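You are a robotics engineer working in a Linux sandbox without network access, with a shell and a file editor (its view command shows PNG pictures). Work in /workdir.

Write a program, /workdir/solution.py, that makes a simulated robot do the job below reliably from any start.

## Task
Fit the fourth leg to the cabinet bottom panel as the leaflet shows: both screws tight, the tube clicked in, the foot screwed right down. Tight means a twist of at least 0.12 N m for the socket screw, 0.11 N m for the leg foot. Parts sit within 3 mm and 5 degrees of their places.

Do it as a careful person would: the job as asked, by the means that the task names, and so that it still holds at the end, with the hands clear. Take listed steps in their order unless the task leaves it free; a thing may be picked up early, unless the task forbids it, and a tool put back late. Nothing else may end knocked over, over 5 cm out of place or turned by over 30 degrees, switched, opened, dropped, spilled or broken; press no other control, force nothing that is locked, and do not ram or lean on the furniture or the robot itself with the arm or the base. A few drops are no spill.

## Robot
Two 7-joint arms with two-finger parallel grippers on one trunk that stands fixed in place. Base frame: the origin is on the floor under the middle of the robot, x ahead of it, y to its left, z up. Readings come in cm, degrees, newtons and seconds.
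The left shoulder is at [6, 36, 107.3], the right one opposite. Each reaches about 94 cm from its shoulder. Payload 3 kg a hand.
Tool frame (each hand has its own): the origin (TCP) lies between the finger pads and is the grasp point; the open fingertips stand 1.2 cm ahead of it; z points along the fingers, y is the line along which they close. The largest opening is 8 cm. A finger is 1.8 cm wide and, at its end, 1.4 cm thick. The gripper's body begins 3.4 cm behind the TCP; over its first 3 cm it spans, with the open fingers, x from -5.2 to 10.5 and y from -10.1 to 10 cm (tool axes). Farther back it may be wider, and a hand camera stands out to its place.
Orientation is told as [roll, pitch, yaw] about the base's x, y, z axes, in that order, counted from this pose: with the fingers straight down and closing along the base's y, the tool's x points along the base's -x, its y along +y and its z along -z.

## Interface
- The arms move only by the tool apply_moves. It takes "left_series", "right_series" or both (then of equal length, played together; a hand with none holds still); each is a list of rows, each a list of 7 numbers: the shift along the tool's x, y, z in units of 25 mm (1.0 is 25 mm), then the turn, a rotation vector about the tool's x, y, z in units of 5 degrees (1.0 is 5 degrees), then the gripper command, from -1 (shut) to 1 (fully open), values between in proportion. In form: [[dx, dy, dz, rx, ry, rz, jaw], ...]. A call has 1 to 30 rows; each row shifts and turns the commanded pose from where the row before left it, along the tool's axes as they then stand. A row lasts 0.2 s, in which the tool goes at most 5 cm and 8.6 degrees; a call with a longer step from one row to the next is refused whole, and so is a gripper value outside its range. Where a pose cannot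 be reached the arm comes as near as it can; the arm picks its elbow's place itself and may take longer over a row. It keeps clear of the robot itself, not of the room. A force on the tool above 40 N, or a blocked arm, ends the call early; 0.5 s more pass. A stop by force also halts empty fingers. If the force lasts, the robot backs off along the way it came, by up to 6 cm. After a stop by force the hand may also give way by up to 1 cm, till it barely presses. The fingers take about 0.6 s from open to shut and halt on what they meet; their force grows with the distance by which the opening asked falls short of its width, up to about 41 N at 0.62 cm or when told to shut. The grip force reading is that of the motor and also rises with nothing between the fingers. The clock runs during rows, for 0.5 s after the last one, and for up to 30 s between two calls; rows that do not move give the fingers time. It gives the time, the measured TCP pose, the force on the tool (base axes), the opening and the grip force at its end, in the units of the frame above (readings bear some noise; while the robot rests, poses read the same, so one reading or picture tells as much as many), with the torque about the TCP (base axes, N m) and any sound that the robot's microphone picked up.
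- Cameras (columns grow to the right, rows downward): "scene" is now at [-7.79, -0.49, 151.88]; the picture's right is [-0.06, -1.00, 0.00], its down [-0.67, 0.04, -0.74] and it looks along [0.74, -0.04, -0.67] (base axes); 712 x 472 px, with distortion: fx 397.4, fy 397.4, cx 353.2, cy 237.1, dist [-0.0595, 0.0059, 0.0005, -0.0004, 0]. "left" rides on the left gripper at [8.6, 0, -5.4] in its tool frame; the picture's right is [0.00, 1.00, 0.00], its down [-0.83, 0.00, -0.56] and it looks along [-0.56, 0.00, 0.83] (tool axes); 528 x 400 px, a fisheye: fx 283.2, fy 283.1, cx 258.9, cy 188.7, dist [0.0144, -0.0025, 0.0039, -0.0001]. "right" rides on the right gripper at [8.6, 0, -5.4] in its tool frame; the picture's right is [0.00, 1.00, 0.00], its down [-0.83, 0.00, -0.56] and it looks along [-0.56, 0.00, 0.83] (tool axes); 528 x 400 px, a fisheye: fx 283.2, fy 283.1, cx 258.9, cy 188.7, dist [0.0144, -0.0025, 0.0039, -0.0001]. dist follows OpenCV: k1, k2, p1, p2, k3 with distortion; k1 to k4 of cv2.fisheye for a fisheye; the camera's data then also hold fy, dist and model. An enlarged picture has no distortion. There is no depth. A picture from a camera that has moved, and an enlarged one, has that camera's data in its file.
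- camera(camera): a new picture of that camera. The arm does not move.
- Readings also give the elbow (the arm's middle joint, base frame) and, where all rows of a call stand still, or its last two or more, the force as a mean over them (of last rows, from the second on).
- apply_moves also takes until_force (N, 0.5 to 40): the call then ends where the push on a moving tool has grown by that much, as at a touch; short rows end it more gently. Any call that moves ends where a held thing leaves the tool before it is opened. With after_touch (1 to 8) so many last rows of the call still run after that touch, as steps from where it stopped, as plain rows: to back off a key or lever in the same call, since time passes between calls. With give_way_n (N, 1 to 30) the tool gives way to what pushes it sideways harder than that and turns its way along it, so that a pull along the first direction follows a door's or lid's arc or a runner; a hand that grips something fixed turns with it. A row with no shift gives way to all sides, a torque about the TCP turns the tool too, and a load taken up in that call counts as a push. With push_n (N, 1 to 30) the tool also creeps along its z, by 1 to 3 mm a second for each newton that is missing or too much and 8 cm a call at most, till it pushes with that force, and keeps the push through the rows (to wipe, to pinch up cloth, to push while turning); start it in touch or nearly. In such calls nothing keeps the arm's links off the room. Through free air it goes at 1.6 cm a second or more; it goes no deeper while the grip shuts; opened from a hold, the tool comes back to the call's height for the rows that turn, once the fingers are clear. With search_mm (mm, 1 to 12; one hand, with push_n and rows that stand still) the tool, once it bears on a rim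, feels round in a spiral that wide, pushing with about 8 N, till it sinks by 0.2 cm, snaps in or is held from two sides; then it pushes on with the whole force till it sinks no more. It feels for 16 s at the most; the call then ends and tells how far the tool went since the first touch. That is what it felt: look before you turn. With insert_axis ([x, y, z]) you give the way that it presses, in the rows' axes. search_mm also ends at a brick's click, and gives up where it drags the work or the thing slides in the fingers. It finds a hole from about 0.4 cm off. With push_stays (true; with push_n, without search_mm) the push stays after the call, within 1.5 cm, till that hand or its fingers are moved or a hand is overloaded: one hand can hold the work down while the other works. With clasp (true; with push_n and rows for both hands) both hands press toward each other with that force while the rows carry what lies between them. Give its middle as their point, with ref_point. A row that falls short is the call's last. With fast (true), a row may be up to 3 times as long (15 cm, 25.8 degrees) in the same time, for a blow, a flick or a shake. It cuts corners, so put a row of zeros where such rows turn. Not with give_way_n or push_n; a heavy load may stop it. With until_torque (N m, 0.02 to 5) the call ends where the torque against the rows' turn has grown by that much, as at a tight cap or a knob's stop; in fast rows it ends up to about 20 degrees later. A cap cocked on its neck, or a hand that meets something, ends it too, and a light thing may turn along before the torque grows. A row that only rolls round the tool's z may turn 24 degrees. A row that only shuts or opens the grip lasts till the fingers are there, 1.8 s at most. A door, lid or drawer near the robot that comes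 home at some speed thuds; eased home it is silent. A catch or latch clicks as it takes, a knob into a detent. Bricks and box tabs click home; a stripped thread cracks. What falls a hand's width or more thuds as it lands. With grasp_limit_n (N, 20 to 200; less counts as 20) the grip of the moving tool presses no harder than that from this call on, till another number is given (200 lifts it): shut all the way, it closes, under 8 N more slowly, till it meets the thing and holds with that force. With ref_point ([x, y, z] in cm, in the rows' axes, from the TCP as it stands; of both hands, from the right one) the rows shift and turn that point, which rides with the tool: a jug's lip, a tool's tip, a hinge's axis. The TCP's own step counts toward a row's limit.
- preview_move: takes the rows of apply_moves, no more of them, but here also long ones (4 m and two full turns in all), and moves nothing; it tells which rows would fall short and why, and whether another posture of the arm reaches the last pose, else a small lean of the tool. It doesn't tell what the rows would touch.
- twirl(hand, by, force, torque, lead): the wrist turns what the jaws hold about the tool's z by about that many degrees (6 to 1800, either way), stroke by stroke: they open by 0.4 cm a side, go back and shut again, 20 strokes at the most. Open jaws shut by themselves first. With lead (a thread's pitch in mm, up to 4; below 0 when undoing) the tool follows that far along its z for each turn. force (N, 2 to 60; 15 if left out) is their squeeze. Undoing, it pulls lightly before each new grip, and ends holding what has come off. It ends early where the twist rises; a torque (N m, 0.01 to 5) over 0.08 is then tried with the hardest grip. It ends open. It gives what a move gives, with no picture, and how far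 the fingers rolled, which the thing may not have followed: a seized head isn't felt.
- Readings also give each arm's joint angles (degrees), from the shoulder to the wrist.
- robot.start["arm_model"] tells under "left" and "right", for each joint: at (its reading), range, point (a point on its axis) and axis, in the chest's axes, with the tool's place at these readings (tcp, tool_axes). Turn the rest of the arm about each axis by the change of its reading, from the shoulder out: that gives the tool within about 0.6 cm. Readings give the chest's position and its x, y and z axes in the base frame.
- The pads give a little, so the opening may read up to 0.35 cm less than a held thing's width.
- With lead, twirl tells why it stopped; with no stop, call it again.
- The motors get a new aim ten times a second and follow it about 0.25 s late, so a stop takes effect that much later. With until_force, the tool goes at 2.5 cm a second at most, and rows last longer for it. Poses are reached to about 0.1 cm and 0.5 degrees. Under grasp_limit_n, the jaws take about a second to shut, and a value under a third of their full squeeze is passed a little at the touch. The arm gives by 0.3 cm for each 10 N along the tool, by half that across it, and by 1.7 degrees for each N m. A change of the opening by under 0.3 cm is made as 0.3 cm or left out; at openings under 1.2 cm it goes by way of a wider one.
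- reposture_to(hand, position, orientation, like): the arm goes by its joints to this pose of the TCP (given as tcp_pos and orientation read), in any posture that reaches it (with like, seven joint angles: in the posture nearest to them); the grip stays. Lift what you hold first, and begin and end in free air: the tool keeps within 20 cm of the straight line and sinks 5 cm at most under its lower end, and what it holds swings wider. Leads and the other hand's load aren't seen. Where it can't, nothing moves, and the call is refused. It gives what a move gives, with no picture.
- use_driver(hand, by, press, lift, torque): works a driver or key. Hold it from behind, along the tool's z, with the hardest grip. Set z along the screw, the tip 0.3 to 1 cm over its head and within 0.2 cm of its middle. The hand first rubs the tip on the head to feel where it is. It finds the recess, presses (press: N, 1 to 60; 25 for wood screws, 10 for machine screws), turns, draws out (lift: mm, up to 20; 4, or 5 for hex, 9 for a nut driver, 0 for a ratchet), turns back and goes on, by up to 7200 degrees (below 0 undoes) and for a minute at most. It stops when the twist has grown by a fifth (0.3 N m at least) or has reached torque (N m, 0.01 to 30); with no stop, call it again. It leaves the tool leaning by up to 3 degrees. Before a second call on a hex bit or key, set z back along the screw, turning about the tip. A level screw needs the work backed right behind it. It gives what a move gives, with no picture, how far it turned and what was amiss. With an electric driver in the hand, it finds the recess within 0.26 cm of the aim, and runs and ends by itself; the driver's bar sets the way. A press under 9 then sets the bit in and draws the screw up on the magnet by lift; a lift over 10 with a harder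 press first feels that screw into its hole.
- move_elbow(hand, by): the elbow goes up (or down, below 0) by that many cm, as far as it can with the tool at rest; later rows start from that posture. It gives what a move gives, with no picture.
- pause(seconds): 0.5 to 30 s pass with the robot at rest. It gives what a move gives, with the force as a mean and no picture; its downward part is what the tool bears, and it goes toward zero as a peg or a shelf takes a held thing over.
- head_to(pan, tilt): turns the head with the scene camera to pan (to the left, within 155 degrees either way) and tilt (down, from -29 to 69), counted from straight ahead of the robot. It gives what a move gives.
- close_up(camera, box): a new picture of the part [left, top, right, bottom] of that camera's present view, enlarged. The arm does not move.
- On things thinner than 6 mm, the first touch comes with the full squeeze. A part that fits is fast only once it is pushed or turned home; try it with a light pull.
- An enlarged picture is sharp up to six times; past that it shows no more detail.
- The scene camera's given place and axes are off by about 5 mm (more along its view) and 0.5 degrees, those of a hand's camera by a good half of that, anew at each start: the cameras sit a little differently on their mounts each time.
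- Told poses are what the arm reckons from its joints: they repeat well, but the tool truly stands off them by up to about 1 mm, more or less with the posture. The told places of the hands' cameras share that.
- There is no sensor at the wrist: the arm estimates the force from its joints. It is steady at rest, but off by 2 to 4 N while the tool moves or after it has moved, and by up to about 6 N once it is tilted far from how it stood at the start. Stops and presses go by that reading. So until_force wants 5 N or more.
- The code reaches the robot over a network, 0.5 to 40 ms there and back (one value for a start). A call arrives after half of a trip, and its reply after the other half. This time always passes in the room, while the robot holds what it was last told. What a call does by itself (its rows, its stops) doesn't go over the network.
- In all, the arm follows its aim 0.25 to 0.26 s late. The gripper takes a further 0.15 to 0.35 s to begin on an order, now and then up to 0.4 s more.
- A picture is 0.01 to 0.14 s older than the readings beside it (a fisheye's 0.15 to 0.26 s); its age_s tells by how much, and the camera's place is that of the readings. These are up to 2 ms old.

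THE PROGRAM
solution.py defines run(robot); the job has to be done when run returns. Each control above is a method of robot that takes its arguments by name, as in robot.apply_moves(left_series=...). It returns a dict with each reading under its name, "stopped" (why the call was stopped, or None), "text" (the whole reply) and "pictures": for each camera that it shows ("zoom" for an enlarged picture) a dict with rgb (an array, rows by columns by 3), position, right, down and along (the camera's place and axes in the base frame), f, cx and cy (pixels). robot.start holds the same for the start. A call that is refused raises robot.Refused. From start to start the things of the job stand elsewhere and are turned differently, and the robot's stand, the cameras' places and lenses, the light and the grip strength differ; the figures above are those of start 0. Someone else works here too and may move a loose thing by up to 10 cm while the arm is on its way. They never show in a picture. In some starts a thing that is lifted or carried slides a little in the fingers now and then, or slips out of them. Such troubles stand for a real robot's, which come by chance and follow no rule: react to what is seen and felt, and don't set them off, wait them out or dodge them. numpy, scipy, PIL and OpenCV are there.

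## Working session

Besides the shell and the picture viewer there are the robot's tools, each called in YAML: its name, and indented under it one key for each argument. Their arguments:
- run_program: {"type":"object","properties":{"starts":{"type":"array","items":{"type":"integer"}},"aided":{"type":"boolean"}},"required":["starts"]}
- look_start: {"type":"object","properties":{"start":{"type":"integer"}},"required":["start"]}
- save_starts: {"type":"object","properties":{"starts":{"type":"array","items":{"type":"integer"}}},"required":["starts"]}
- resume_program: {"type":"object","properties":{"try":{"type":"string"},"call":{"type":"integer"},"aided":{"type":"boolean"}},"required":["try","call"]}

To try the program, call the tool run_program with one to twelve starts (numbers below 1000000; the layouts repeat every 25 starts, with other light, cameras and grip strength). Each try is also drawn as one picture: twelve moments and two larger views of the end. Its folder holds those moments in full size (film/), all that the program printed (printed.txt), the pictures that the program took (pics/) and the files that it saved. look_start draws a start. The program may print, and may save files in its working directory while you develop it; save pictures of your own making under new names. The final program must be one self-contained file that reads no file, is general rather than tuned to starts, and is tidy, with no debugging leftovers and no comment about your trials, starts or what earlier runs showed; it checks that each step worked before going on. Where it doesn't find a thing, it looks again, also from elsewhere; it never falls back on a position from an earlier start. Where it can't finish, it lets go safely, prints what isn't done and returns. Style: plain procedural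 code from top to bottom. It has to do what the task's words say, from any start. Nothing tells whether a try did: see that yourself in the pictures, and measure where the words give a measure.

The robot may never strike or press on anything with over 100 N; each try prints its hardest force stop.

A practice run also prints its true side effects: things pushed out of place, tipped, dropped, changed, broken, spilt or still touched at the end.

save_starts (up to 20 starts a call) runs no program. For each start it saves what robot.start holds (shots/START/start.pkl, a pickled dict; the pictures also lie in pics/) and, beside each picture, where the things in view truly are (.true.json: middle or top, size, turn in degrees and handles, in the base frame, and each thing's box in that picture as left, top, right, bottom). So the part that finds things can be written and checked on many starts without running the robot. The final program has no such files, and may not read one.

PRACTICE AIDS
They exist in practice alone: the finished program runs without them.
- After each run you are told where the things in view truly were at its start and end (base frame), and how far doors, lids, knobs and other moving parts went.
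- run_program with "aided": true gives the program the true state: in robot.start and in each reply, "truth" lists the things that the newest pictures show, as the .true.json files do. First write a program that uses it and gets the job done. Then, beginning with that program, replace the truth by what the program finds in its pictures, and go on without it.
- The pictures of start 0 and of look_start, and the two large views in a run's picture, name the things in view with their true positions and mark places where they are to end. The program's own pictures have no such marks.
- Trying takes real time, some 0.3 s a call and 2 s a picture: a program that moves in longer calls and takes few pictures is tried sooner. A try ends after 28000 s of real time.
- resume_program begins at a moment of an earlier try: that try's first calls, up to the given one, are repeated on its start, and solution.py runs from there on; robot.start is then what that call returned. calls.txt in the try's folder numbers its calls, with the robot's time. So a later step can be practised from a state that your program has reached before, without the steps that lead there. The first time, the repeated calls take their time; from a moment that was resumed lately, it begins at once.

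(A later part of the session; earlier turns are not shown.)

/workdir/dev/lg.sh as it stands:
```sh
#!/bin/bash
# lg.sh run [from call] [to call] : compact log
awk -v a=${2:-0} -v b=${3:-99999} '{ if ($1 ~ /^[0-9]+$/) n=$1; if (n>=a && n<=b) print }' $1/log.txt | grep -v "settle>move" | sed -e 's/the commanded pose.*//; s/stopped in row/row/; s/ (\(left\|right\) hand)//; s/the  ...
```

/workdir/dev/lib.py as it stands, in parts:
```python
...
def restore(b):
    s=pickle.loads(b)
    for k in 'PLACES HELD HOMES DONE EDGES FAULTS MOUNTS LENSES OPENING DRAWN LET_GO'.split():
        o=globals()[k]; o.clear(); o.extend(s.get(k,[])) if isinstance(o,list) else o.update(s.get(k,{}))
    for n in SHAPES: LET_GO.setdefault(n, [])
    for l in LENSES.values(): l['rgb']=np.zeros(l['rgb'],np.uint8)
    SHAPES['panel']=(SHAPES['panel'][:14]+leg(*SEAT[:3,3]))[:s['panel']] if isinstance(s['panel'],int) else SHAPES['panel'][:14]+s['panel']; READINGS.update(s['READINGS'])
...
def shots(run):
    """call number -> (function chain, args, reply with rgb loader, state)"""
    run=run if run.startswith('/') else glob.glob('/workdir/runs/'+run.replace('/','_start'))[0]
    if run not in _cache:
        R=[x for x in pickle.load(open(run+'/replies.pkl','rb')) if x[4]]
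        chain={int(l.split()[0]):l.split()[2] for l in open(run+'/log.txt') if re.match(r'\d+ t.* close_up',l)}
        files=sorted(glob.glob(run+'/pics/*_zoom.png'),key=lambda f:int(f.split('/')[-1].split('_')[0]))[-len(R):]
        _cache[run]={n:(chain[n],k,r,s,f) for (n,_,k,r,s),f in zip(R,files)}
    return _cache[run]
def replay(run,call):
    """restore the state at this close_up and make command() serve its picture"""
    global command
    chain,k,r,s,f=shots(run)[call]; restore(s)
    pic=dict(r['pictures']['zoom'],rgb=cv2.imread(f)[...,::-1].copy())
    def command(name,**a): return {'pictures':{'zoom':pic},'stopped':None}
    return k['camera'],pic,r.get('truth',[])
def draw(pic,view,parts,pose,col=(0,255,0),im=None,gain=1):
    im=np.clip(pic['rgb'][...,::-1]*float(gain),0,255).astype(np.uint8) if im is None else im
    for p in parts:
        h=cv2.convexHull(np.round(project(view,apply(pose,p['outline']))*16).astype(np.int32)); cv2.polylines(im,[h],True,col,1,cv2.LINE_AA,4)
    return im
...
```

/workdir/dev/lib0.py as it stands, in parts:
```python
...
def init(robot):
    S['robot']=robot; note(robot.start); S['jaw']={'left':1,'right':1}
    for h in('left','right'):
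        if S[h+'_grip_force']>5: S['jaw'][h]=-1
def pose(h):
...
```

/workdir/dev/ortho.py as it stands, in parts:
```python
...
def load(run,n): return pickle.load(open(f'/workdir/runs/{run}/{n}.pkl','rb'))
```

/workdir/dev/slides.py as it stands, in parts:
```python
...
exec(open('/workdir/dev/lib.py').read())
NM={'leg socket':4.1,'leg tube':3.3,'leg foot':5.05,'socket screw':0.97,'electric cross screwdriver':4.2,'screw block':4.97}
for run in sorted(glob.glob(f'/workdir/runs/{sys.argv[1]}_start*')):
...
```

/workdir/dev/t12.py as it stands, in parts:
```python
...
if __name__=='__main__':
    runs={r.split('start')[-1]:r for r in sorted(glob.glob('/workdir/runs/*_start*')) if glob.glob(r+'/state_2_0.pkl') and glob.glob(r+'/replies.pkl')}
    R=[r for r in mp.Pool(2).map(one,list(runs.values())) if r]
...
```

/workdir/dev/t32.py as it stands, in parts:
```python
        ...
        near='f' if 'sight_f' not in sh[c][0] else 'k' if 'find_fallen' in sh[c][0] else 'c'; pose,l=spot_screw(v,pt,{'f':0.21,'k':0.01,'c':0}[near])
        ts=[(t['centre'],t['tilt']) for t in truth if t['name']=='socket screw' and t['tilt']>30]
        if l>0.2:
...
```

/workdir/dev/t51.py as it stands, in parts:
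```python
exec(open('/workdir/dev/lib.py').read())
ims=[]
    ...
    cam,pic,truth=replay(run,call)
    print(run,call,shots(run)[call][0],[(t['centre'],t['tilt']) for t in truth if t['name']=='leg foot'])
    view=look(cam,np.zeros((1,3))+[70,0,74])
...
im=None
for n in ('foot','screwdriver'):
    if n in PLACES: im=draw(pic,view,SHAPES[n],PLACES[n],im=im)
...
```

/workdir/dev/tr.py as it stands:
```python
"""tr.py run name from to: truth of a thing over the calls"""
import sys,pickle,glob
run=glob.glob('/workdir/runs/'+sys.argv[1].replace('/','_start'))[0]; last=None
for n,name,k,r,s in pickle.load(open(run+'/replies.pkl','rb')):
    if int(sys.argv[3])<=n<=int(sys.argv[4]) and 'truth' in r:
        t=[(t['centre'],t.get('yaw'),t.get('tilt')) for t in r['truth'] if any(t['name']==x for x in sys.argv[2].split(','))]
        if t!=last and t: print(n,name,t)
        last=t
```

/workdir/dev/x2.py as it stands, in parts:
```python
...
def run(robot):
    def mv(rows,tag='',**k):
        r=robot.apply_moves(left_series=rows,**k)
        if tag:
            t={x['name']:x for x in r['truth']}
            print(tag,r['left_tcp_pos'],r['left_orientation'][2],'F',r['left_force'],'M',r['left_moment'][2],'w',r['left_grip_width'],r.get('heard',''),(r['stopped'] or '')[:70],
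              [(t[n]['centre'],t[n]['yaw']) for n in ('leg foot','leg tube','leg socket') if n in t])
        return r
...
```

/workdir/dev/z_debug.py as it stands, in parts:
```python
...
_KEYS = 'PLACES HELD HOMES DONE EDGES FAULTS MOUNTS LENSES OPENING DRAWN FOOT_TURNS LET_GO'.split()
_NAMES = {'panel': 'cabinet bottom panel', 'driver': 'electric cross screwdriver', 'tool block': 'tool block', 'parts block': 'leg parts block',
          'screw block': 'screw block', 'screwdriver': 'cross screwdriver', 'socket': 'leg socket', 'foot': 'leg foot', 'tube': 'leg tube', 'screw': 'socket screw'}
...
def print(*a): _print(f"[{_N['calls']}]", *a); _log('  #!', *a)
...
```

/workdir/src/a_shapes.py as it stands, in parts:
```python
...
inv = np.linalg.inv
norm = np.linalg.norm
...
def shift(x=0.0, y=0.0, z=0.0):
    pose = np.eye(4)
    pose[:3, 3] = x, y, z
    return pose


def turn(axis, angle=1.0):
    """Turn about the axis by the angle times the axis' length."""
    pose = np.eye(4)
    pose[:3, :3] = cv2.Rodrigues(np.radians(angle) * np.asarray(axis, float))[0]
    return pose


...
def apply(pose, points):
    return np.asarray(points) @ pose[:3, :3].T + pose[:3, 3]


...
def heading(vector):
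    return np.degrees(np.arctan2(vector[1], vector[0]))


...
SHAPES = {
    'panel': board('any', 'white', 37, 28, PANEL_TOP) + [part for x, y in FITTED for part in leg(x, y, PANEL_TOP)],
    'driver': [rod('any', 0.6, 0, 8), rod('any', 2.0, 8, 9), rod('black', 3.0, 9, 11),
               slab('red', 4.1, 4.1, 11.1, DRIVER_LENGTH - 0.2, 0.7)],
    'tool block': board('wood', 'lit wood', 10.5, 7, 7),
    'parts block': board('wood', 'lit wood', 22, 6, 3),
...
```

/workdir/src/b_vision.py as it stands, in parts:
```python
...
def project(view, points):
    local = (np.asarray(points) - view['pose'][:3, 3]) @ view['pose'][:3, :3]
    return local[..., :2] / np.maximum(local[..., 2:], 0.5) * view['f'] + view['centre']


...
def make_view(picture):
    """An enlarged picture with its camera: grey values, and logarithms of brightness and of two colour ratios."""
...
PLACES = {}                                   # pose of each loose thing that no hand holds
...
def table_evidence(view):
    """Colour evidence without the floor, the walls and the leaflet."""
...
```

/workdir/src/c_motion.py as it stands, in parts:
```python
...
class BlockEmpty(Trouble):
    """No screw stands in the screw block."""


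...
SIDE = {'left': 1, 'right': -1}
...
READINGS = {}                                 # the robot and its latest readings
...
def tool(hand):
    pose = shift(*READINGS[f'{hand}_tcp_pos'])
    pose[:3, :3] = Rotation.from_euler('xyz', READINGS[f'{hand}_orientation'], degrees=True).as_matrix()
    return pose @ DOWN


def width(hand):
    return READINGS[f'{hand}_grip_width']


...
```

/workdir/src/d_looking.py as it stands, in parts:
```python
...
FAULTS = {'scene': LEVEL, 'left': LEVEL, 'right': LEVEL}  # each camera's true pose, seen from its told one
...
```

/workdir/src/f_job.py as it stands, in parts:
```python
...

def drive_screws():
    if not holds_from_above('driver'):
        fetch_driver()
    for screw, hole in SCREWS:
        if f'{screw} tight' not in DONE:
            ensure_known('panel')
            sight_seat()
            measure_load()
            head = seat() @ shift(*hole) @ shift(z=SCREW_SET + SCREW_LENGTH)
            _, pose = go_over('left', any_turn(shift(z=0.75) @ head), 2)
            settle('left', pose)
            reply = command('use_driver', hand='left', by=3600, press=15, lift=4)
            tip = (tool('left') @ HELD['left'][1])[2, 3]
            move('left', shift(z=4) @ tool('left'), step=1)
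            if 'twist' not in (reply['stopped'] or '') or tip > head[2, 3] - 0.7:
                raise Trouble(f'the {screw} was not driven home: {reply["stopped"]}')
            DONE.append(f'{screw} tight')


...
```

View /workdir/my/a.png

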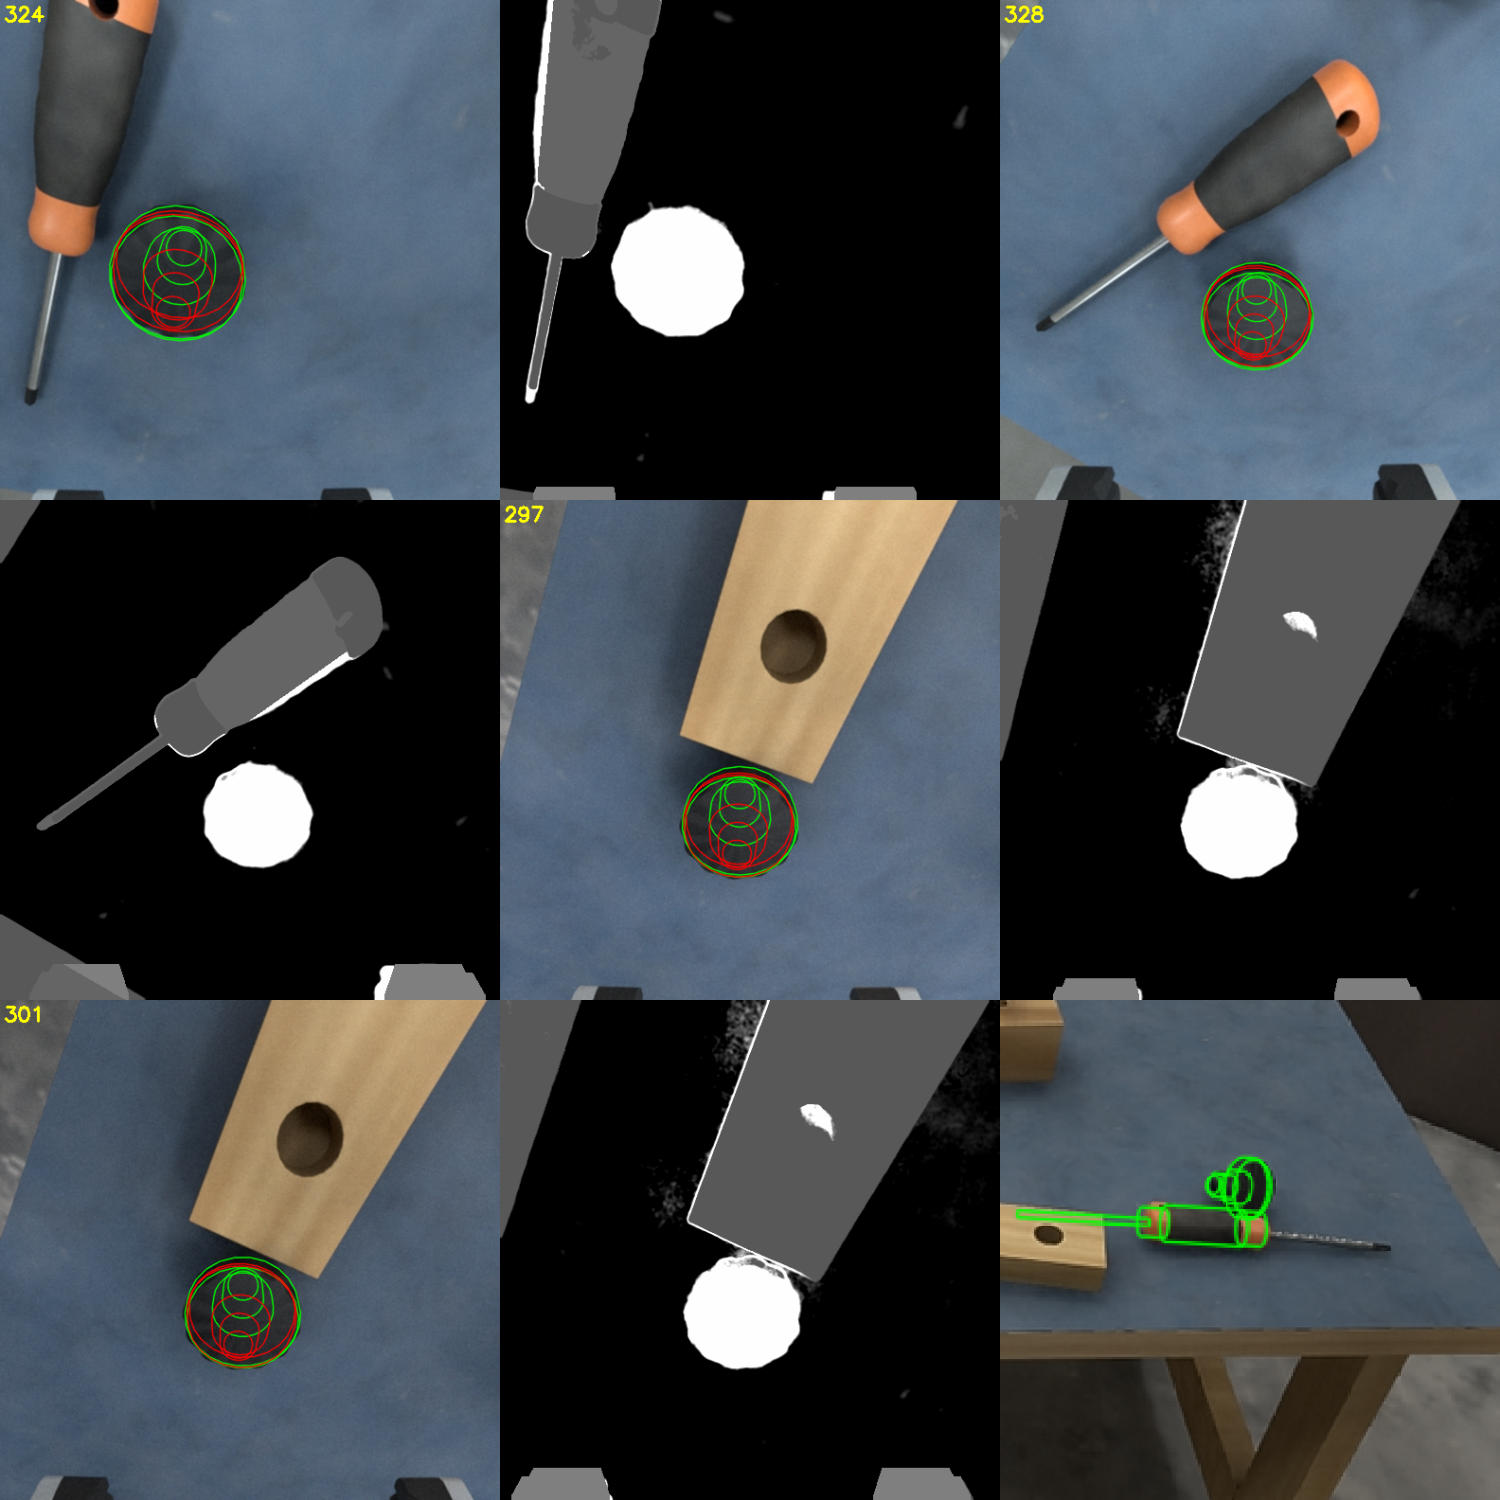

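```bash
cd /workdir; cat > dev/t52.py <<'E'
exec(open('/workdir/dev/lib.py').read())
for run in sorted(glob.glob('/workdir/runs/0[45]*')):
    f=glob.glob(run+'/state_*_4.pkl')
    if not os.path.exists(run+'/state_2_0.pkl') or not f or not os.path.exists(run+'/replies.pkl'): continue
    S=shots(run); calls=sorted(S)
    truth=S[calls[0]][2].get('truth',[])
    t=[t for t in truth if t['name']=='cross screwdriver']
    s=pickle.loads(open(f[0],'rb').read())
    if not t or 'screwdriver' not in s['PLACES'] or 'screwdriver' in s['HOMES']: continue
    p=s['PLACES']['screwdriver']; t=t[0]; ax=turn(Z,t['yaw'])[:3,0]; ax*=np.sign(ax@np.subtract(t['centre'],t['handles'][0]))
    tip=t['centre']+10.2*ax; e=apply(p,[0,0,-15.7])-tip
    print(run[-3:],'along %.1f across %.1f handle'%(e@ax,e@np.cross(Z,ax)),(p[:3,3]-t['handles'][0])[:2],end=' | ')
E
python3 dev/t52.py | fold -w 200
```

```text
131 along 0.5 across -0.5 handle [-0.09 -0.7 ] | 132 along -0.1 across -1.1 handle [-0.26 -0.1 ] | 135 along -0.3 across -1.3 handle [-0.45  0.1 ] | 137 along -0.5 across -1.1 handle [-0.39  0.24] | 1
45 along 0.2 across -1.5 handle [-0.43 -0.31] | 146 along -0.1 across -1.7 handle [-0.85  0.11] | 151 along -0.5 across -1.6 handle [-0.63  0.27] | 155 along 0.2 across -1.0 handle [-0.45 -0.26] | 156
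 along -0.0 across -0.9 handle [-0.18 -0.16] | 157 along 0.3 across -1.6 handle [-0.87 -0.66] | 158 along -0.3 across -0.6 handle [0.06 0.16] | 160 along -0.0 across -1.6 handle [-0.78 -0.16] | 162 al
ong -0.0 across -1.1 handle [-0.21 -0.23] | 170 along -0.4 across -1.1 handle [-0.14  0.24] | 171 along 0.2 across -0.9 handle [-0.15 -0.39] | 172 along -0.3 across -1.0 handle [-0.16  0.1 ] | 173 alo
ng -0.4 across -1.2 handle [-0.49  0.31] | 
```

```bash
cd /workdir; cat > dev/t53.py <<'E'
exec(open('/workdir/dev/lib.py').read())
ims=[]
for run in ('054/163','054/173','054/170'):
    S=shots(run); calls=sorted(S)
    f=glob.glob('/workdir/runs/'+run.replace('/','_start')+'/state_*_4.pkl')[0]
    cam,pic,truth=replay(run,calls[0]); restore(open(f,'rb').read())
    t=[t for t in truth if t['name']=='cross screwdriver'][0]
    ax=turn(Z,t['yaw'])[:3,0]; ax*=np.sign(ax@np.subtract(t['centre'],t['handles'][0]))
    true=shift(*t['centre']-5.5*ax)@turn(Z,heading(-ax))@turn(Y,90)
    view=make_view(pic); view['pose']=view['pose']@FAULTS['scene']
    ev=table_evidence(view)
    c=project(view,np.array(t['centre'])).astype(int); k=6
    v2=dict(view,f=view['f']*k,centre=(view['centre']-c+[70,35]+0.5)*k-0.5)
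    crop=lambda a:cv2.resize(a[c[1]-35:c[1]+35,c[0]-70:c[0]+70],None,fx=k,fy=k,interpolation=cv2.INTER_CUBIC)
    for im in (crop(pic['rgb'][...,::-1].copy()),crop(np.dstack([(ev[x]+1)*127 for x in ('table','black','orange')]).astype(np.uint8))):
        draw(pic,v2,SHAPES['screwdriver'],true,(0,255,0),im); draw(pic,v2,SHAPES['screwdriver'],PLACES['screwdriver'],(255,255,255),im); ims.append(im)
cv2.imwrite('/workdir/my/a.png',np.vstack([np.hstack(ims[i:i+2]) for i in (0,2,4)]))
E
python3 dev/t53.py
```

```text
Traceback (most recent call last):
  File "/workdir/dev/t53.py", line 7, in <module>
    t=[t for t in truth if t['name']=='cross screwdriver'][0]
      ~~~~~~~~~~~~~~~~~~~~~~~~~~~~~~~~~~~~~~~~~~~~~~~~~~~~^^^
IndexError: list index out of range
```

View /workdir/my/a.png

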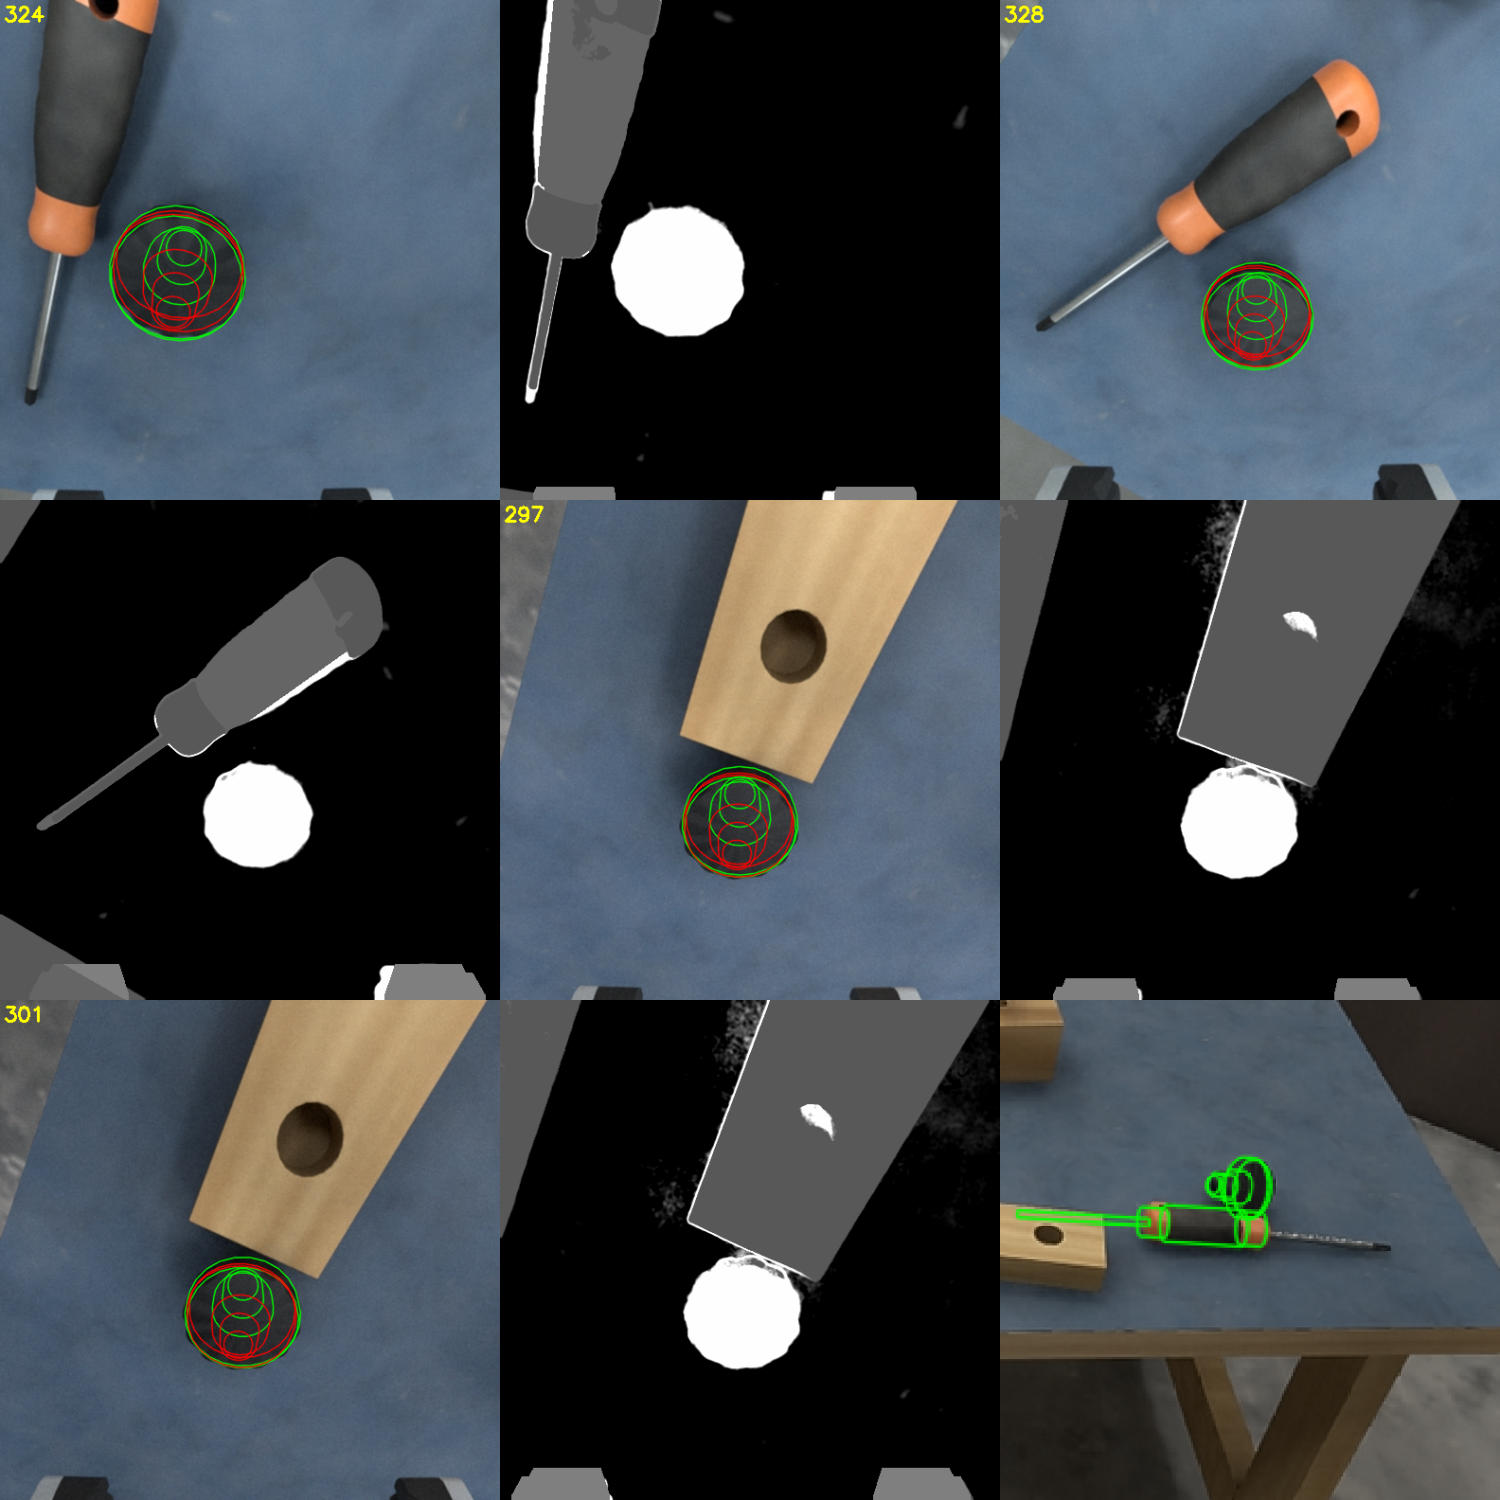

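```bash
cd /workdir; cat > dev/t53.py <<'E'
exec(open('/workdir/dev/lib.py').read())
ims=[]
for run in ('054/163','054/173'):
    S=shots(run); calls=sorted(S)
    f=glob.glob('/workdir/runs/'+run.replace('/','_start')+'/state_*_4.pkl')[0]
    cam,pic,truth=replay(run,calls[0]); restore(open(f,'rb').read())
    truth=pickle.load(open('/workdir/runs/'+run.replace('/','_start')+'/replies.pkl','rb'))[0][3]['truth']
    t=[t for t in truth if t['name']=='cross screwdriver'][0]
    print(PLACES['screwdriver'][:3,3],PLACES['screwdriver'][:3,2],t)
    ax=turn(Z,t['yaw'])[:3,0]; ax*=np.sign(ax@np.subtract(t['centre'],t['handles'][0]))
    true=shift(*t['centre']-5.5*ax)@turn(Z,heading(-ax))@turn(Y,90)
    view=make_view(pic); view['pose']=view['pose']@FAULTS['scene']
    ev=table_evidence(view)
    c=project(view,np.array(t['centre'])).astype(int); k=4
    v2=dict(view,f=view['f']*k,centre=(view['centre']-c+[90,40]+0.5)*k-0.5)
    crop=lambda a:cv2.resize(a[c[1]-40:c[1]+40,c[0]-90:c[0]+90],None,fx=k,fy=k,interpolation=cv2.INTER_CUBIC)
    for im in (crop(pic['rgb'][...,::-1].copy()),crop(np.dstack([(ev[x]+1)*127 for x in ('table','black','orange')]).astype(np.uint8))):
        draw(pic,v2,SHAPES['screwdriver'],true,(0,255,0),im); draw(pic,v2,SHAPES['screwdriver'],PLACES['screwdriver'],(255,255,255),im); ims.append(im)
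cv2.imwrite('/workdir/my/a.png',np.vstack([np.hstack(ims[i:i+2]) for i in (0,2)]))
E
python3 dev/t53.py
```

```text
[62.   25.15 75.5 ] [0.14 0.99 0.  ] {'name': 'cross screwdriver', 'centre': [62.1, 19.7, 75.5], 'size': [20.4, 3.4, 3.1], 'yaw': -94.0, 'tilt': 0, 'foot_top_z': [74.0, 77.1], 'handles': [[62.5, 25.3, 75.5]]}
[60.11 34.61 75.5 ] [0.13 0.99 0.  ] {'name': 'cross screwdriver', 'centre': [60.1, 28.7, 75.5], 'size': [20.4, 3.4, 3.1], 'yaw': -95.0, 'tilt': 0, 'foot_top_z': [74.0, 77.1], 'handles': [[60.6, 34.3, 75.5]]}
```

View /workdir/my/a.png

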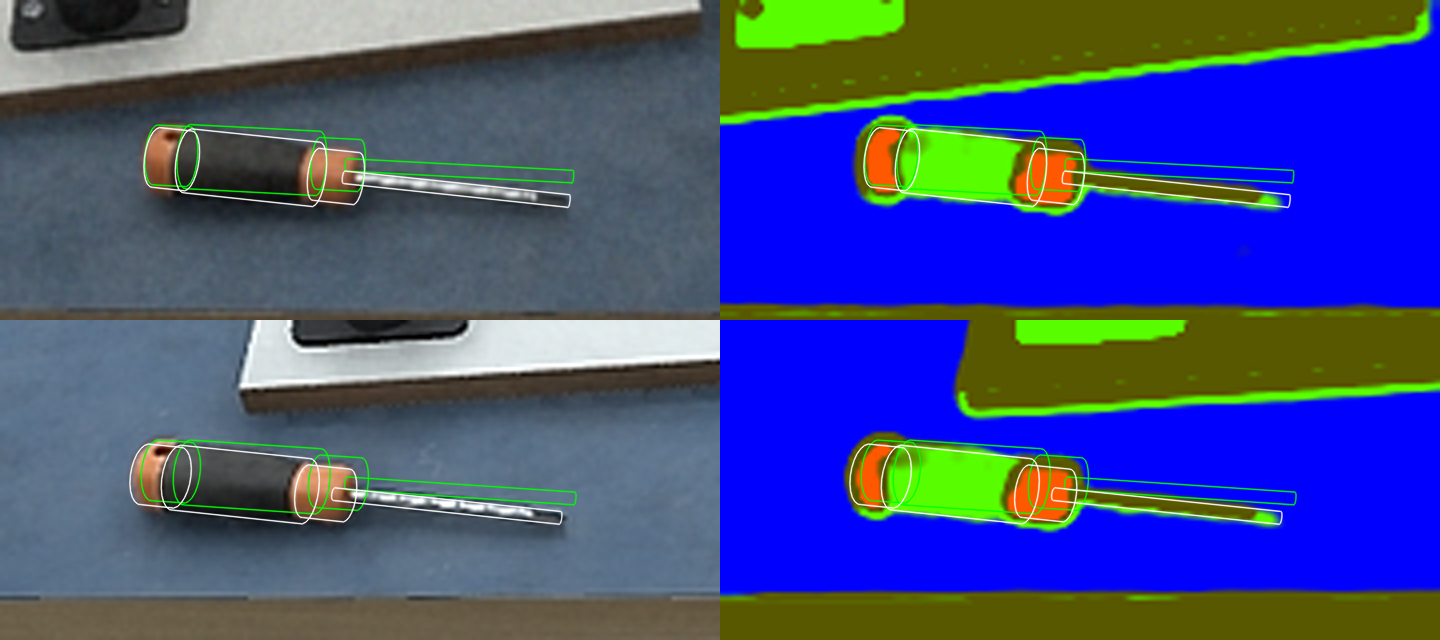

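```bash
cd /workdir; W=165 dev/lg.sh runs/054_start167 255 372 | grep -v "outline share\|look close_up" | head -90; python3 dev/tr.py 054/167 "leg tube,leg socket" 255 380 | cut -c1-200 | awk 'NR%2==1' | head -40
```

```text
255 t354 pass_to_left>hand_over>travel R [76.24 -0.33 85.59] [ 0 50 -90] F[-1 0 1] w3.16 j[28 38 42 76]
258 t358 pass_to_left>hand_over>travel L [76.18 8.7 92.68] [ 0 -50 -90] F[-2 1 -2] w5.2 j[ 45 21 45 -96]
261 t362 hand_over>grip>move L [76.17 3.38 88.09] [ 0 -50 -90] F[ 0 2 -1] w5.2 j[ 44 20 39 -96]
262 t363 hand_over>grip>set_opening L [76.2 3.37 88.08] [ 0 -50 -90] F[ 1 2 -1] w3.2 j[ 44 20 39 -96]
263 t364 hand_over>release>set_opening R [76.24 -0.41 85.5 ] [ 0 50 -90] F[-1 0 2] w5.16 j[28 38 42 76]
264 t366 hand_over>release>move R [76.21 -5.73 90.01] [ 0 50 -90] F[1 1 0] w5.16 j[30 37 46 76]
266 t369 hand_over>park>travel R [ 39.95 -54.92 104.02] [ 0 0 -90] F[ 1 -1 -1] w5.16 j[ 9 5 56 56]
268 t372 sight_seat>go_to_any>travel L [75.24 3.16 87.73] [ 0 0 -45] F[0 1 0] w3.2 j[ 0 0 61 -20]
 # seat [71.76 6.69 75.9 ] -96.73 socket err [ 0.06 -0.01 0.05] tilt 0.0/0 yaw 0.3
272 t375 show_load>go_to_any>travel L [81.1 19.13 83.73] [ 0 0 -60] F[0 1 0] w3.18 j[ 2 -2 59 -47]
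 # load [0.41 0.1 1.99] [-0.05 -0.02 -1. ] tube err [ 0.17 -0.27 2.04] tilt 3.2/3 yaw -7.5
276 t378 lower_into>go_over>travel L [71.88 6.41 86.72] [ -1 -3 -64] F[ 0 2 -1] w3.16 j[ 6 -2 50 -40]
 #! Trouble: the left hand does not reach its aim
280 t382 recover>move L [71.68 6.5 88.51] [ -2 -2 -64] F[ 0 2 -2] w3.18 j[ 4 0 53 -41]
282 t383 sight_seat>go_to_any>travel L [74.4 2.36 87.9 ] [ 0 0 -60] F[1 1 0] w3.18 j[ 2 -2 60 -33]
 # seat [71.75 6.68 75.9 ] -96.74 socket err [ 0.05 -0.02 0.05] tilt 0.0/0 yaw 0.3
286 t386 show_load>go_to_any>travel L [81.11 19.03 83.64] [ 0 0 -60] F[ 0 0 -1] w3.18 j[ 2 -2 58 -46]
 # load [0.64 0.06 2.26] [ 0.06 -0.03 -1. ] tube err [-0.06 0.01 1.47] tilt 4.4/5 yaw -10.6
290 t390 lower_into>go_over>travel L [72.19 6.29 87.06] [ -2 4 -62] F[ 0 0 -1] w3.18 j[ 4 -3 61 -36]
292 t394 click_tube>lower_into>move L [72.2 5.94 83.93] [ -2 4 -62] F[0 2 1] w3.18 j[ 4 -4 58 -36] |stopped: row 16: TOUCH; 
293 t411 click_tube>lower_into>feel_for_hole L [72.25 5.95 83.94] [ -2 4 -61] F[-5 2 7] w3.18 j[ 4 -4 58 -34] |the left tool went since the first touch: [0.02, -0.07
294 t412 click_tube>lower_into>move L [72.29 5.95 85.05] [ -2 4 -60] F[-1 0 -1] w3.16 j[ 4 -4 59 -34]
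296 t416 click_tube>lower_into>move L [72.12 6.06 83.97] [ -2 4 -62] F[0 1 1] w3.16 j[ 4 -5 58 -35] |stopped: row 15: TOUCH; 
297 t427 click_tube>lower_into>feel_for_hole L [71.38 5.84 83.95] [ -1 4 -59] F[1 1 2] w3.18 j[ 4 -5 56 -31] |the left tool went since the first touch: [-0.76, -0.23
298 t428 click_tube>lower_into>move L [71.37 5.81 85.31] [ -1 4 -59] F[0 3 0] w3.18 j[ 4 -5 57 -31]
302 t434 click_tube>lower_into>move L [72.27 5.98 84.06] [ -2 4 -62] F[-3 -1 2] w3.16 j[ 4 -5 58 -35] |stopped: row 13: TOUCH; 
303 t451 click_tube>lower_into>feel_for_hole L [72. 5.88 83.99] [ -2 4 -66] F[-6 -4 8] w3.16 j[ 5 -6 58 -38] |the left tool went since the first touch: [-0.22, -0.12
304 t452 click_tube>lower_into>move L [71.99 6.02 84.81] [ -2 4 -66] F[-3 -4 -2] w3.16 j[ 6 -6 59 -38]
306 t456 click_tube>lower_into>move L [72.29 6.18 84.08] [ -2 4 -62] F[-3 -1 1] w3.16 j[ 5 -5 58 -35] |stopped: row 13: TOUCH; 
307 t473 click_tube>lower_into>feel_for_hole L [72.18 6.36 83.98] [ -1 3 -61] F[-2 -2 6] w3.16 j[ 5 -6 56 -33] |the left tool went since the first touch: [-0.14, 0.2
308 t473 click_tube>lower_into>move L [72.12 6.47 85. ] [ -1 3 -60] F[ 1 -1 -1] w3.16 j[ 5 -6 57 -33]
312 t479 click_tube>lower_into>move L [72.05 5.78 84.04] [ -2 3 -62] F[0 1 0] w3.16 j[ 6 -6 58 -34] |stopped: row 15: TOUCH; 
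313 t496 click_tube>lower_into>feel_for_hole L [71.93 5.95 84. ] [ -1 3 -59] F[4 0 6] w3.16 j[ 5 -6 56 -32] |the left tool went since the first touch: [-0.1, 0.19, -
314 t497 click_tube>lower_into>move L [71.92 6.02 84.99] [ -2 3 -60] F[ 4 0 -2] w3.16 j[ 6 -6 57 -32]
316 t501 click_tube>lower_into>move L [72.01 6.15 84.05] [ -2 4 -62] F[ 0 -1 2] w3.16 j[ 6 -6 58 -34] |stopped: row 15: TOUCH; 
317 t516 click_tube>lower_into>feel_for_hole L [71.53 6.16 83.9 ] [ -2 4 -59] F[ 1 -1 -1] w3.16 j[ 6 -6 57 -31] |stopped: row 2: it sank and bears again, or is held 
318 t517 click_tube>lower_into>move L [71.52 6.37 84.98] [ -2 4 -59] F[ 1 2 -12] w3.16 j[ 6 -6 58 -32]
322 t523 click_tube>lower_into>move L [72.39 5.78 84.02] [ -1 4 -62] F[-1 -1 -9] w3.16 j[ 6 -7 58 -34] |stopped: row 16: TOUCH; 
323 t540 click_tube>lower_into>feel_for_hole L [72.31 5.46 84.03] [ -1 4 -63] F[ 5 5 -4] w3.16 j[ 6 -8 58 -34] |the left tool went since the first touch: [-0.01, -0.
324 t540 click_tube>lower_into>move L [72.08 5.23 85.17] [ -2 4 -63] F[ 2 2 -12] w3.16 j[ 7 -7 60 -34]
327 t545 click_tube>lower_into>move L [72.09 6.22 84.06] [ -1 4 -61] F[ -1 -1 -10] w3.16 j[ 6 -7 57 -33] |stopped: row 14: TOUCH; 
328 t562 click_tube>lower_into>feel_for_hole L [72.07 5.82 84.1 ] [ -2 4 -62] F[ 4 5 -5] w3.16 j[ 7 -7 58 -33] |the left tool went since the first touch: [-0.06, -0.
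329 t563 click_tube>lower_into>move L [71.91 5.69 85.17] [ -2 4 -61] F[ 2 2 -12] w3.16 j[ 7 -7 59 -33]
333 t569 click_tube>lower_into>move L [72.21 5.63 84.16] [ -1 3 -62] F[-1 -1 -8] w3.16 j[ 7 -8 57 -34] |stopped: row 12: TOUCH; 
334 t586 click_tube>lower_into>feel_for_hole L [72.56 5.6 84.19] [ -2 4 -62] F[ 1 6 -5] w3.16 j[ 7 -8 59 -34] |the left tool went since the first touch: [0.36, -0.07
335 t586 click_tube>lower_into>move L [72.45 5.4 85.26] [ -2 4 -62] F[ 1 2 -12] w3.16 j[ 7 -7 60 -34]
 #! Trouble: the tube does not go in
336 t588 recover>move L [72.42 5.34 90.36] [ -2 4 -62] F[0 1 0] w3.16 j[ 8 -7 64 -34] |heard: pop
338 t589 sight_seat>go_to_any>travel L [74.27 2.31 87.99] [ 0 0 -60] F[0 0 0] w3.16 j[ 8 -6 61 -31]
 # seat [71.83 5.49 75.9 ] -98.77 socket err [ 0.03 -0.01 0.05] tilt 0.0/0 yaw 0.2
342 t592 show_load>go_to_any>travel L [81.6 17.52 84.01] [ 0 0 -60] F[ 0 1 -1] w3.16 j[ 6 -6 61 -44]
 # load [ 0.78 -0.04 2.4 ] [ 0.12 0.01 -0.99] tube err [-0.13 0.17 1.71] tilt 7.1/7 yaw -11.0
346 t595 lower_into>go_over>travel L [72.49 4.71 87.04] [ 1 7 -55] F[ 1 2 -1] w3.16 j[ 5 -9 65 -25]
348 t599 click_tube>lower_into>move L [72.44 4.57 84.31] [ 1 7 -56] F[0 2 0] w3.16 j[ 5 -9 63 -25] |stopped: row 13: TOUCH; 
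349 t616 click_tube>lower_into>feel_for_hole L [72.58 4.36 84.24] [ 0 7 -57] F[0 3 6] w3.16 j[ 6 -10 64 -26] |the left tool went since the first touch: [0.11, -0.19,
350 t617 click_tube>lower_into>move L [72.48 4.34 85.12] [ 1 7 -56] F[ 2 0 -2] w3.16 j[ 6 -9 64 -25]
354 t622 click_tube>lower_into>move L [72.46 4.63 84.26] [ 0 7 -56] F[0 0 0] w3.16 j[ 6 -9 63 -25] |stopped: row 15: TOUCH; 
355 t640 click_tube>lower_into>feel_for_hole L [72.64 4.45 83.91] [ 0 7 -55] F[-2 1 8] w3.16 j[ 5 -9 64 -24] |the left tool went since the first touch: [0.16, -0.19,
356 t640 click_tube>lower_into>move L [72.58 4.49 85.1 ] [ 0 8 -54] F[ 1 1 -2] w3.16 j[ 5 -9 65 -24]
359 t646 click_tube>lower_into>move L [72.58 4.49 83.95] [ 0 7 -56] F[0 1 1] w3.16 j[ 6 -9 63 -25] |stopped: row 16: TOUCH; 
360 t655 click_tube>lower_into>feel_for_hole L [72.23 4.24 83.99] [ 2 6 -54] F[1 1 2] w3.16 j[ 5 -10 61 -22] |stopped: row 2: it sank and bears again, or is held fro
361 t656 click_tube>lower_into>move L [72.22 4.27 85.43] [ 2 7 -54] F[ 1 1 -1] w3.16 j[ 5 -10 62 -22]
365 t659 click_tube>lower_into>move L [72.53 4.59 85.66] [ 0 7 -56] F[-1 0 -1] w3.16 j[ 6 -9 64 -25] |stopped: row 3: TOUCH; 
366 t677 click_tube>lower_into>feel_for_hole L [72.32 4.51 83.92] [ 0 7 -53] F[-6 -1 8] w3.16 j[ 6 -8 64 -23] |the left tool went since the first touch: [-0.2, -0.05
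367 t678 click_tube>lower_into>move L [72.31 4.59 85. ] [ -1 7 -54] F[-3 -2 -3] w3.16 j[ 6 -8 65 -24]
370 t684 click_tube>lower_into>move L [72.49 4.53 83.96] [ 1 7 -56] F[-1 -2 1] w3.16 j[ 6 -10 63 -25] |stopped: row 17: TOUCH; 
371 t701 click_tube>lower_into>feel_for_hole L [72.23 4.61 83.92] [ 2 6 -53] F[4 1 5] w3.18 j[ 5 -10 60 -21] |the left tool went since the first touch: [-0.31, 0.04,
372 t701 click_tube>lower_into>move L [72.09 4.66 85.04] [ 3 7 -53] F[ 4 2 -2] w3.18 j[ 5 -11 62 -22]
255 apply_moves [([71.7, 6.7, 76.7], -97.0, 0), ([76.2, 2.2, 86.5], -68.0, 54)]
259 apply_moves [([71.7, 6.7, 76.7], -97.0, 0), ([76.2, 2.2, 86.4], -67.0, 55)]
268 apply_moves [([71.7, 6.7, 76.7], -97.0, 0), ([74.8, 3.5, 85.7], -31.0, 4)]
272 apply_moves [([71.7, 6.7, 76.7], -97.0, 0), ([80.8, 19.8, 79.7], -45.0, 3)]
277 apply_moves [([71.7, 6.7, 76.7], -97.0, 0), ([71.7, 6.7, 82.1], -49.0, 5)]
280 apply_moves [([71.7, 6.7, 76.7], -97.0, 0), ([71.4, 6.9, 84.8], -48.0, 7)]
282 apply_moves [([71.7, 6.7, 76.7], -97.0, 0), ([74.1, 2.9, 84.2], -44.0, 5)]
286 apply_moves [([71.7, 6.7, 76.7], -97.0, 0), ([80.9, 19.6, 79.9], -44.0, 5)]
291 apply_moves [([71.7, 6.7, 76.7], -97.0, 0), ([71.7, 6.7, 81.8], -47.0, 1)]
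293 apply_moves [([71.5, 6.7, 76.7], -97.0, 0), ([71.7, 6.7, 80.3], -45.0, 2)]
295 apply_moves [([71.5, 6.7, 76.7], -97.0, 0), ([71.6, 6.8, 81.8], -46.0, 1)]
297 apply_moves [([70.9, 6.7, 76.7], -98.0, 0), ([70.9, 6.6, 80.3], -43.0, 1)]
299 apply_moves [([70.9, 6.7, 76.7], -98.0, 0), ([71.2, 6.6, 81.8], -46.0, 4)]
301 apply_moves [([71.3, 6.7, 76.7], -98.0, 0), ([71.6, 6.7, 81.8], -46.0, 4)]
303 apply_moves [([71.4, 6.6, 76.7], -97.0, 0), ([71.5, 6.6, 80.3], -50.0, 2)]
305 apply_moves [([71.5, 6.6, 76.7], -97.0, 0), ([71.6, 6.8, 81.8], -46.0, 3)]
307 apply_moves [([71.6, 6.9, 76.7], -98.0, 0), ([71.7, 7.1, 80.3], -45.0, 1)]
309 apply_moves [([71.6, 6.9, 76.7], -98.0, 0), ([71.7, 6.9, 81.7], -46.0, 1)]
311 apply_moves [([71.5, 6.9, 76.7], -98.0, 0), ([71.6, 6.7, 81.8], -46.0, 2)]
313 apply_moves [([71.4, 6.6, 76.7], -98.0, 0), ([71.4, 6.7, 80.3], -43.0, 1)]
315 apply_moves [([71.4, 6.6, 76.7], -98.0, 0), ([71.4, 6.8, 81.7], -46.0, 2)]
317 apply_moves [([71.0, 6.8, 76.7], -98.0, 0), ([71.0, 6.8, 80.2], -43.0, 1)]
319 apply_moves [([71.4, 6.5, 78.7], -98.0, 3), ([71.6, 6.6, 82.1], -43.0, 3)]
321 apply_moves [([71.3, 6.5, 78.3], -98.0, 3), ([71.4, 6.5, 81.7], -43.0, 3)]
323 apply_moves [([71.8, 6.3, 76.7], -99.0, 0), ([71.8, 6.3, 80.2], -43.0, 0)]
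325 apply_moves [([71.5, 6.7, 78.3], -99.0, 3), ([71.5, 6.9, 81.7], -43.0, 3)]
327 apply_moves [([71.6, 7.0, 76.7], -99.0, 0), ([71.6, 7.0, 80.2], -44.0, 0)]
329 apply_moves [([71.3, 6.3, 77.8], -99.0, 2), ([71.4, 6.4, 81.2], -44.0, 2)]
331 apply_moves [([71.7, 6.5, 78.1], -99.0, 2), ([71.7, 6.6, 81.5], -44.0, 2)]
334 apply_moves [([72.0, 6.5, 76.7], -100.0, 0), ([72.0, 6.5, 80.2], -44.0, 0)]
336 apply_moves [([71.8, 5.5, 76.7], -99.0, 0), ([71.8, 6.0, 86.3], -44.0, 4)]
339 pause [([71.8, 5.5, 76.7], -99.0, 0), ([73.9, 2.7, 83.9], -41.0, 7)]
346 apply_moves [([71.8, 5.5, 76.7], -99.0, 0), ([71.9, 5.6, 83.0], -37.0, 0)]
348 apply_moves [([71.8, 5.5, 76.7], -99.0, 0), ([71.8, 5.4, 80.3], -37.0, 0)]
350 apply_moves [([71.8, 5.5, 76.7], -99.0, 0), ([71.8, 5.3, 81.1], -38.0, 2)]
352 apply_moves [([71.8, 5.5, 76.7], -99.0, 0), ([71.7, 5.6, 81.5], -38.0, 1)]
354 apply_moves [([71.8, 5.5, 76.7], -99.0, 0), ([71.8, 5.5, 80.3], -38.0, 0)]
356 apply_moves [([71.8, 5.5, 76.7], -99.0, 0), ([71.9, 5.4, 81.5], -39.0, 2)]
358 apply_moves [([71.8, 5.5, 76.7], -99.0, 0), ([71.8, 5.5, 81.8], -40.0, 1)]
360 apply_moves [([71.6, 5.4, 76.7], -99.0, 0), ([71.6, 5.2, 80.3], -38.0, 2)]
```

```bash
cd /workdir; cat > dev/slides.py <<'E'
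exec(open('/workdir/dev/lib.py').read())
NM={'electric cross screwdriver':(4.2,),'screw block':(4.95,),'leg parts block':(5.95,),'cross screwdriver':(3.0,),'leg socket':(4.1,),'leg foot':(5.05,2.05),'leg tube':(3.3,),'socket screw':(0.95,)}
for run in sorted(glob.glob('/workdir/runs/0[2-9]*')):
    if int(os.path.basename(run)[:3])<int(sys.argv[1]) or not os.path.exists(run+'/replies.pkl'): continue
    R=pickle.load(open(run+'/replies.pkl','rb')); last={}; out=[]
    ch={int(l.split()[0]):l.split()[2].split('>') for l in open(run+'/log.txt') if re.match(r'\d+ t',l)}
    for n,name,k,r,s in R:
        if 'truth' not in r or 'left_tcp_pos' not in r or name!='apply_moves': continue
        READINGS.update(r)
        for h in SIDE:
            if h+'_series' not in k: continue
            cur=None
            if r[h+'_grip_force']>8:
                c=[(norm(apply(inv(tool(h)),t['centre'])),t['name'],apply(inv(tool(h)),t['centre'])) for t in r['truth'] if t['name'] in NM and any(abs(width(h)-w)<0.4 for w in NM[t['name']])]
                if c and min(c,key=lambda x:x[0])[0]<14: cur=min(c,key=lambda x:x[0])
            if cur and h in last and last[h] and last[h][1]==cur[1] and len(k)==1 and 'set_opening' not in ch.get(n,[]):
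                d=cur[2]-last[h][2]
                if norm(d)>0.33+0.02*cur[0] and 'lower_into' not in ch[n][-3:-1] and 'drive_screws'!=ch[n][-2]: out.append(f"{n}{h[0]} {cur[1].split()[0 if cur[1][0]=='e' else -1]} {ch[n][-2]} {np.round(d,1)}")
            last[h]=cur
    if out: print(os.path.basename(run).replace('_start','/'),'; '.join(out[:6]))
E
python3 dev/slides.py 25 | sed 's/  */ /g' | cut -c1-260
```

```text
025/101 326l foot go_to_any [0.1 0.1 0.4]
028/101 344l foot go_to_any [ 0. -0. 0.5]
028/109 485l screwdriver go_over [0.2 0.6 1.3]; 505l screwdriver go [ 0.3 -0.2 0.9]
028/111 62l block take [1.1 0. 1.8]
031/117 372l foot go_to_any [-0. -0. 0.7]
041/143 283l foot go_to_any [ 0. -0. 0.4]; 287l foot go_to_any [-0.1 0.1 0.5]
042/138 289l electric go [-0.5 -0. 0.1]
044/151 285r tube hand_over [0.3 0. 0.3]; 346l foot take [-0.1 -0. 0.5]
044/155 445l foot go_to_any [-0.2 -0.4 -0.8]
044/159 386l screw go_to_any [5.4 9.8 2. ]
048/150 341l tube go_over [ 0.5 -0.1 1.4]
050/155 535l foot recover [0. 0. 0.6]; 571l foot lift_off [-0.1 0.1 1.2]
054/167 255r tube hand_over [-0.1 -0.1 0.4]; 272l tube go_to_any [0.2 0.1 2. ]
054/170 121l screw go_to_any [-10.4 -1.2 2.1]
054/173 229r electric go [ 0.4 -0. -0.1]
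```

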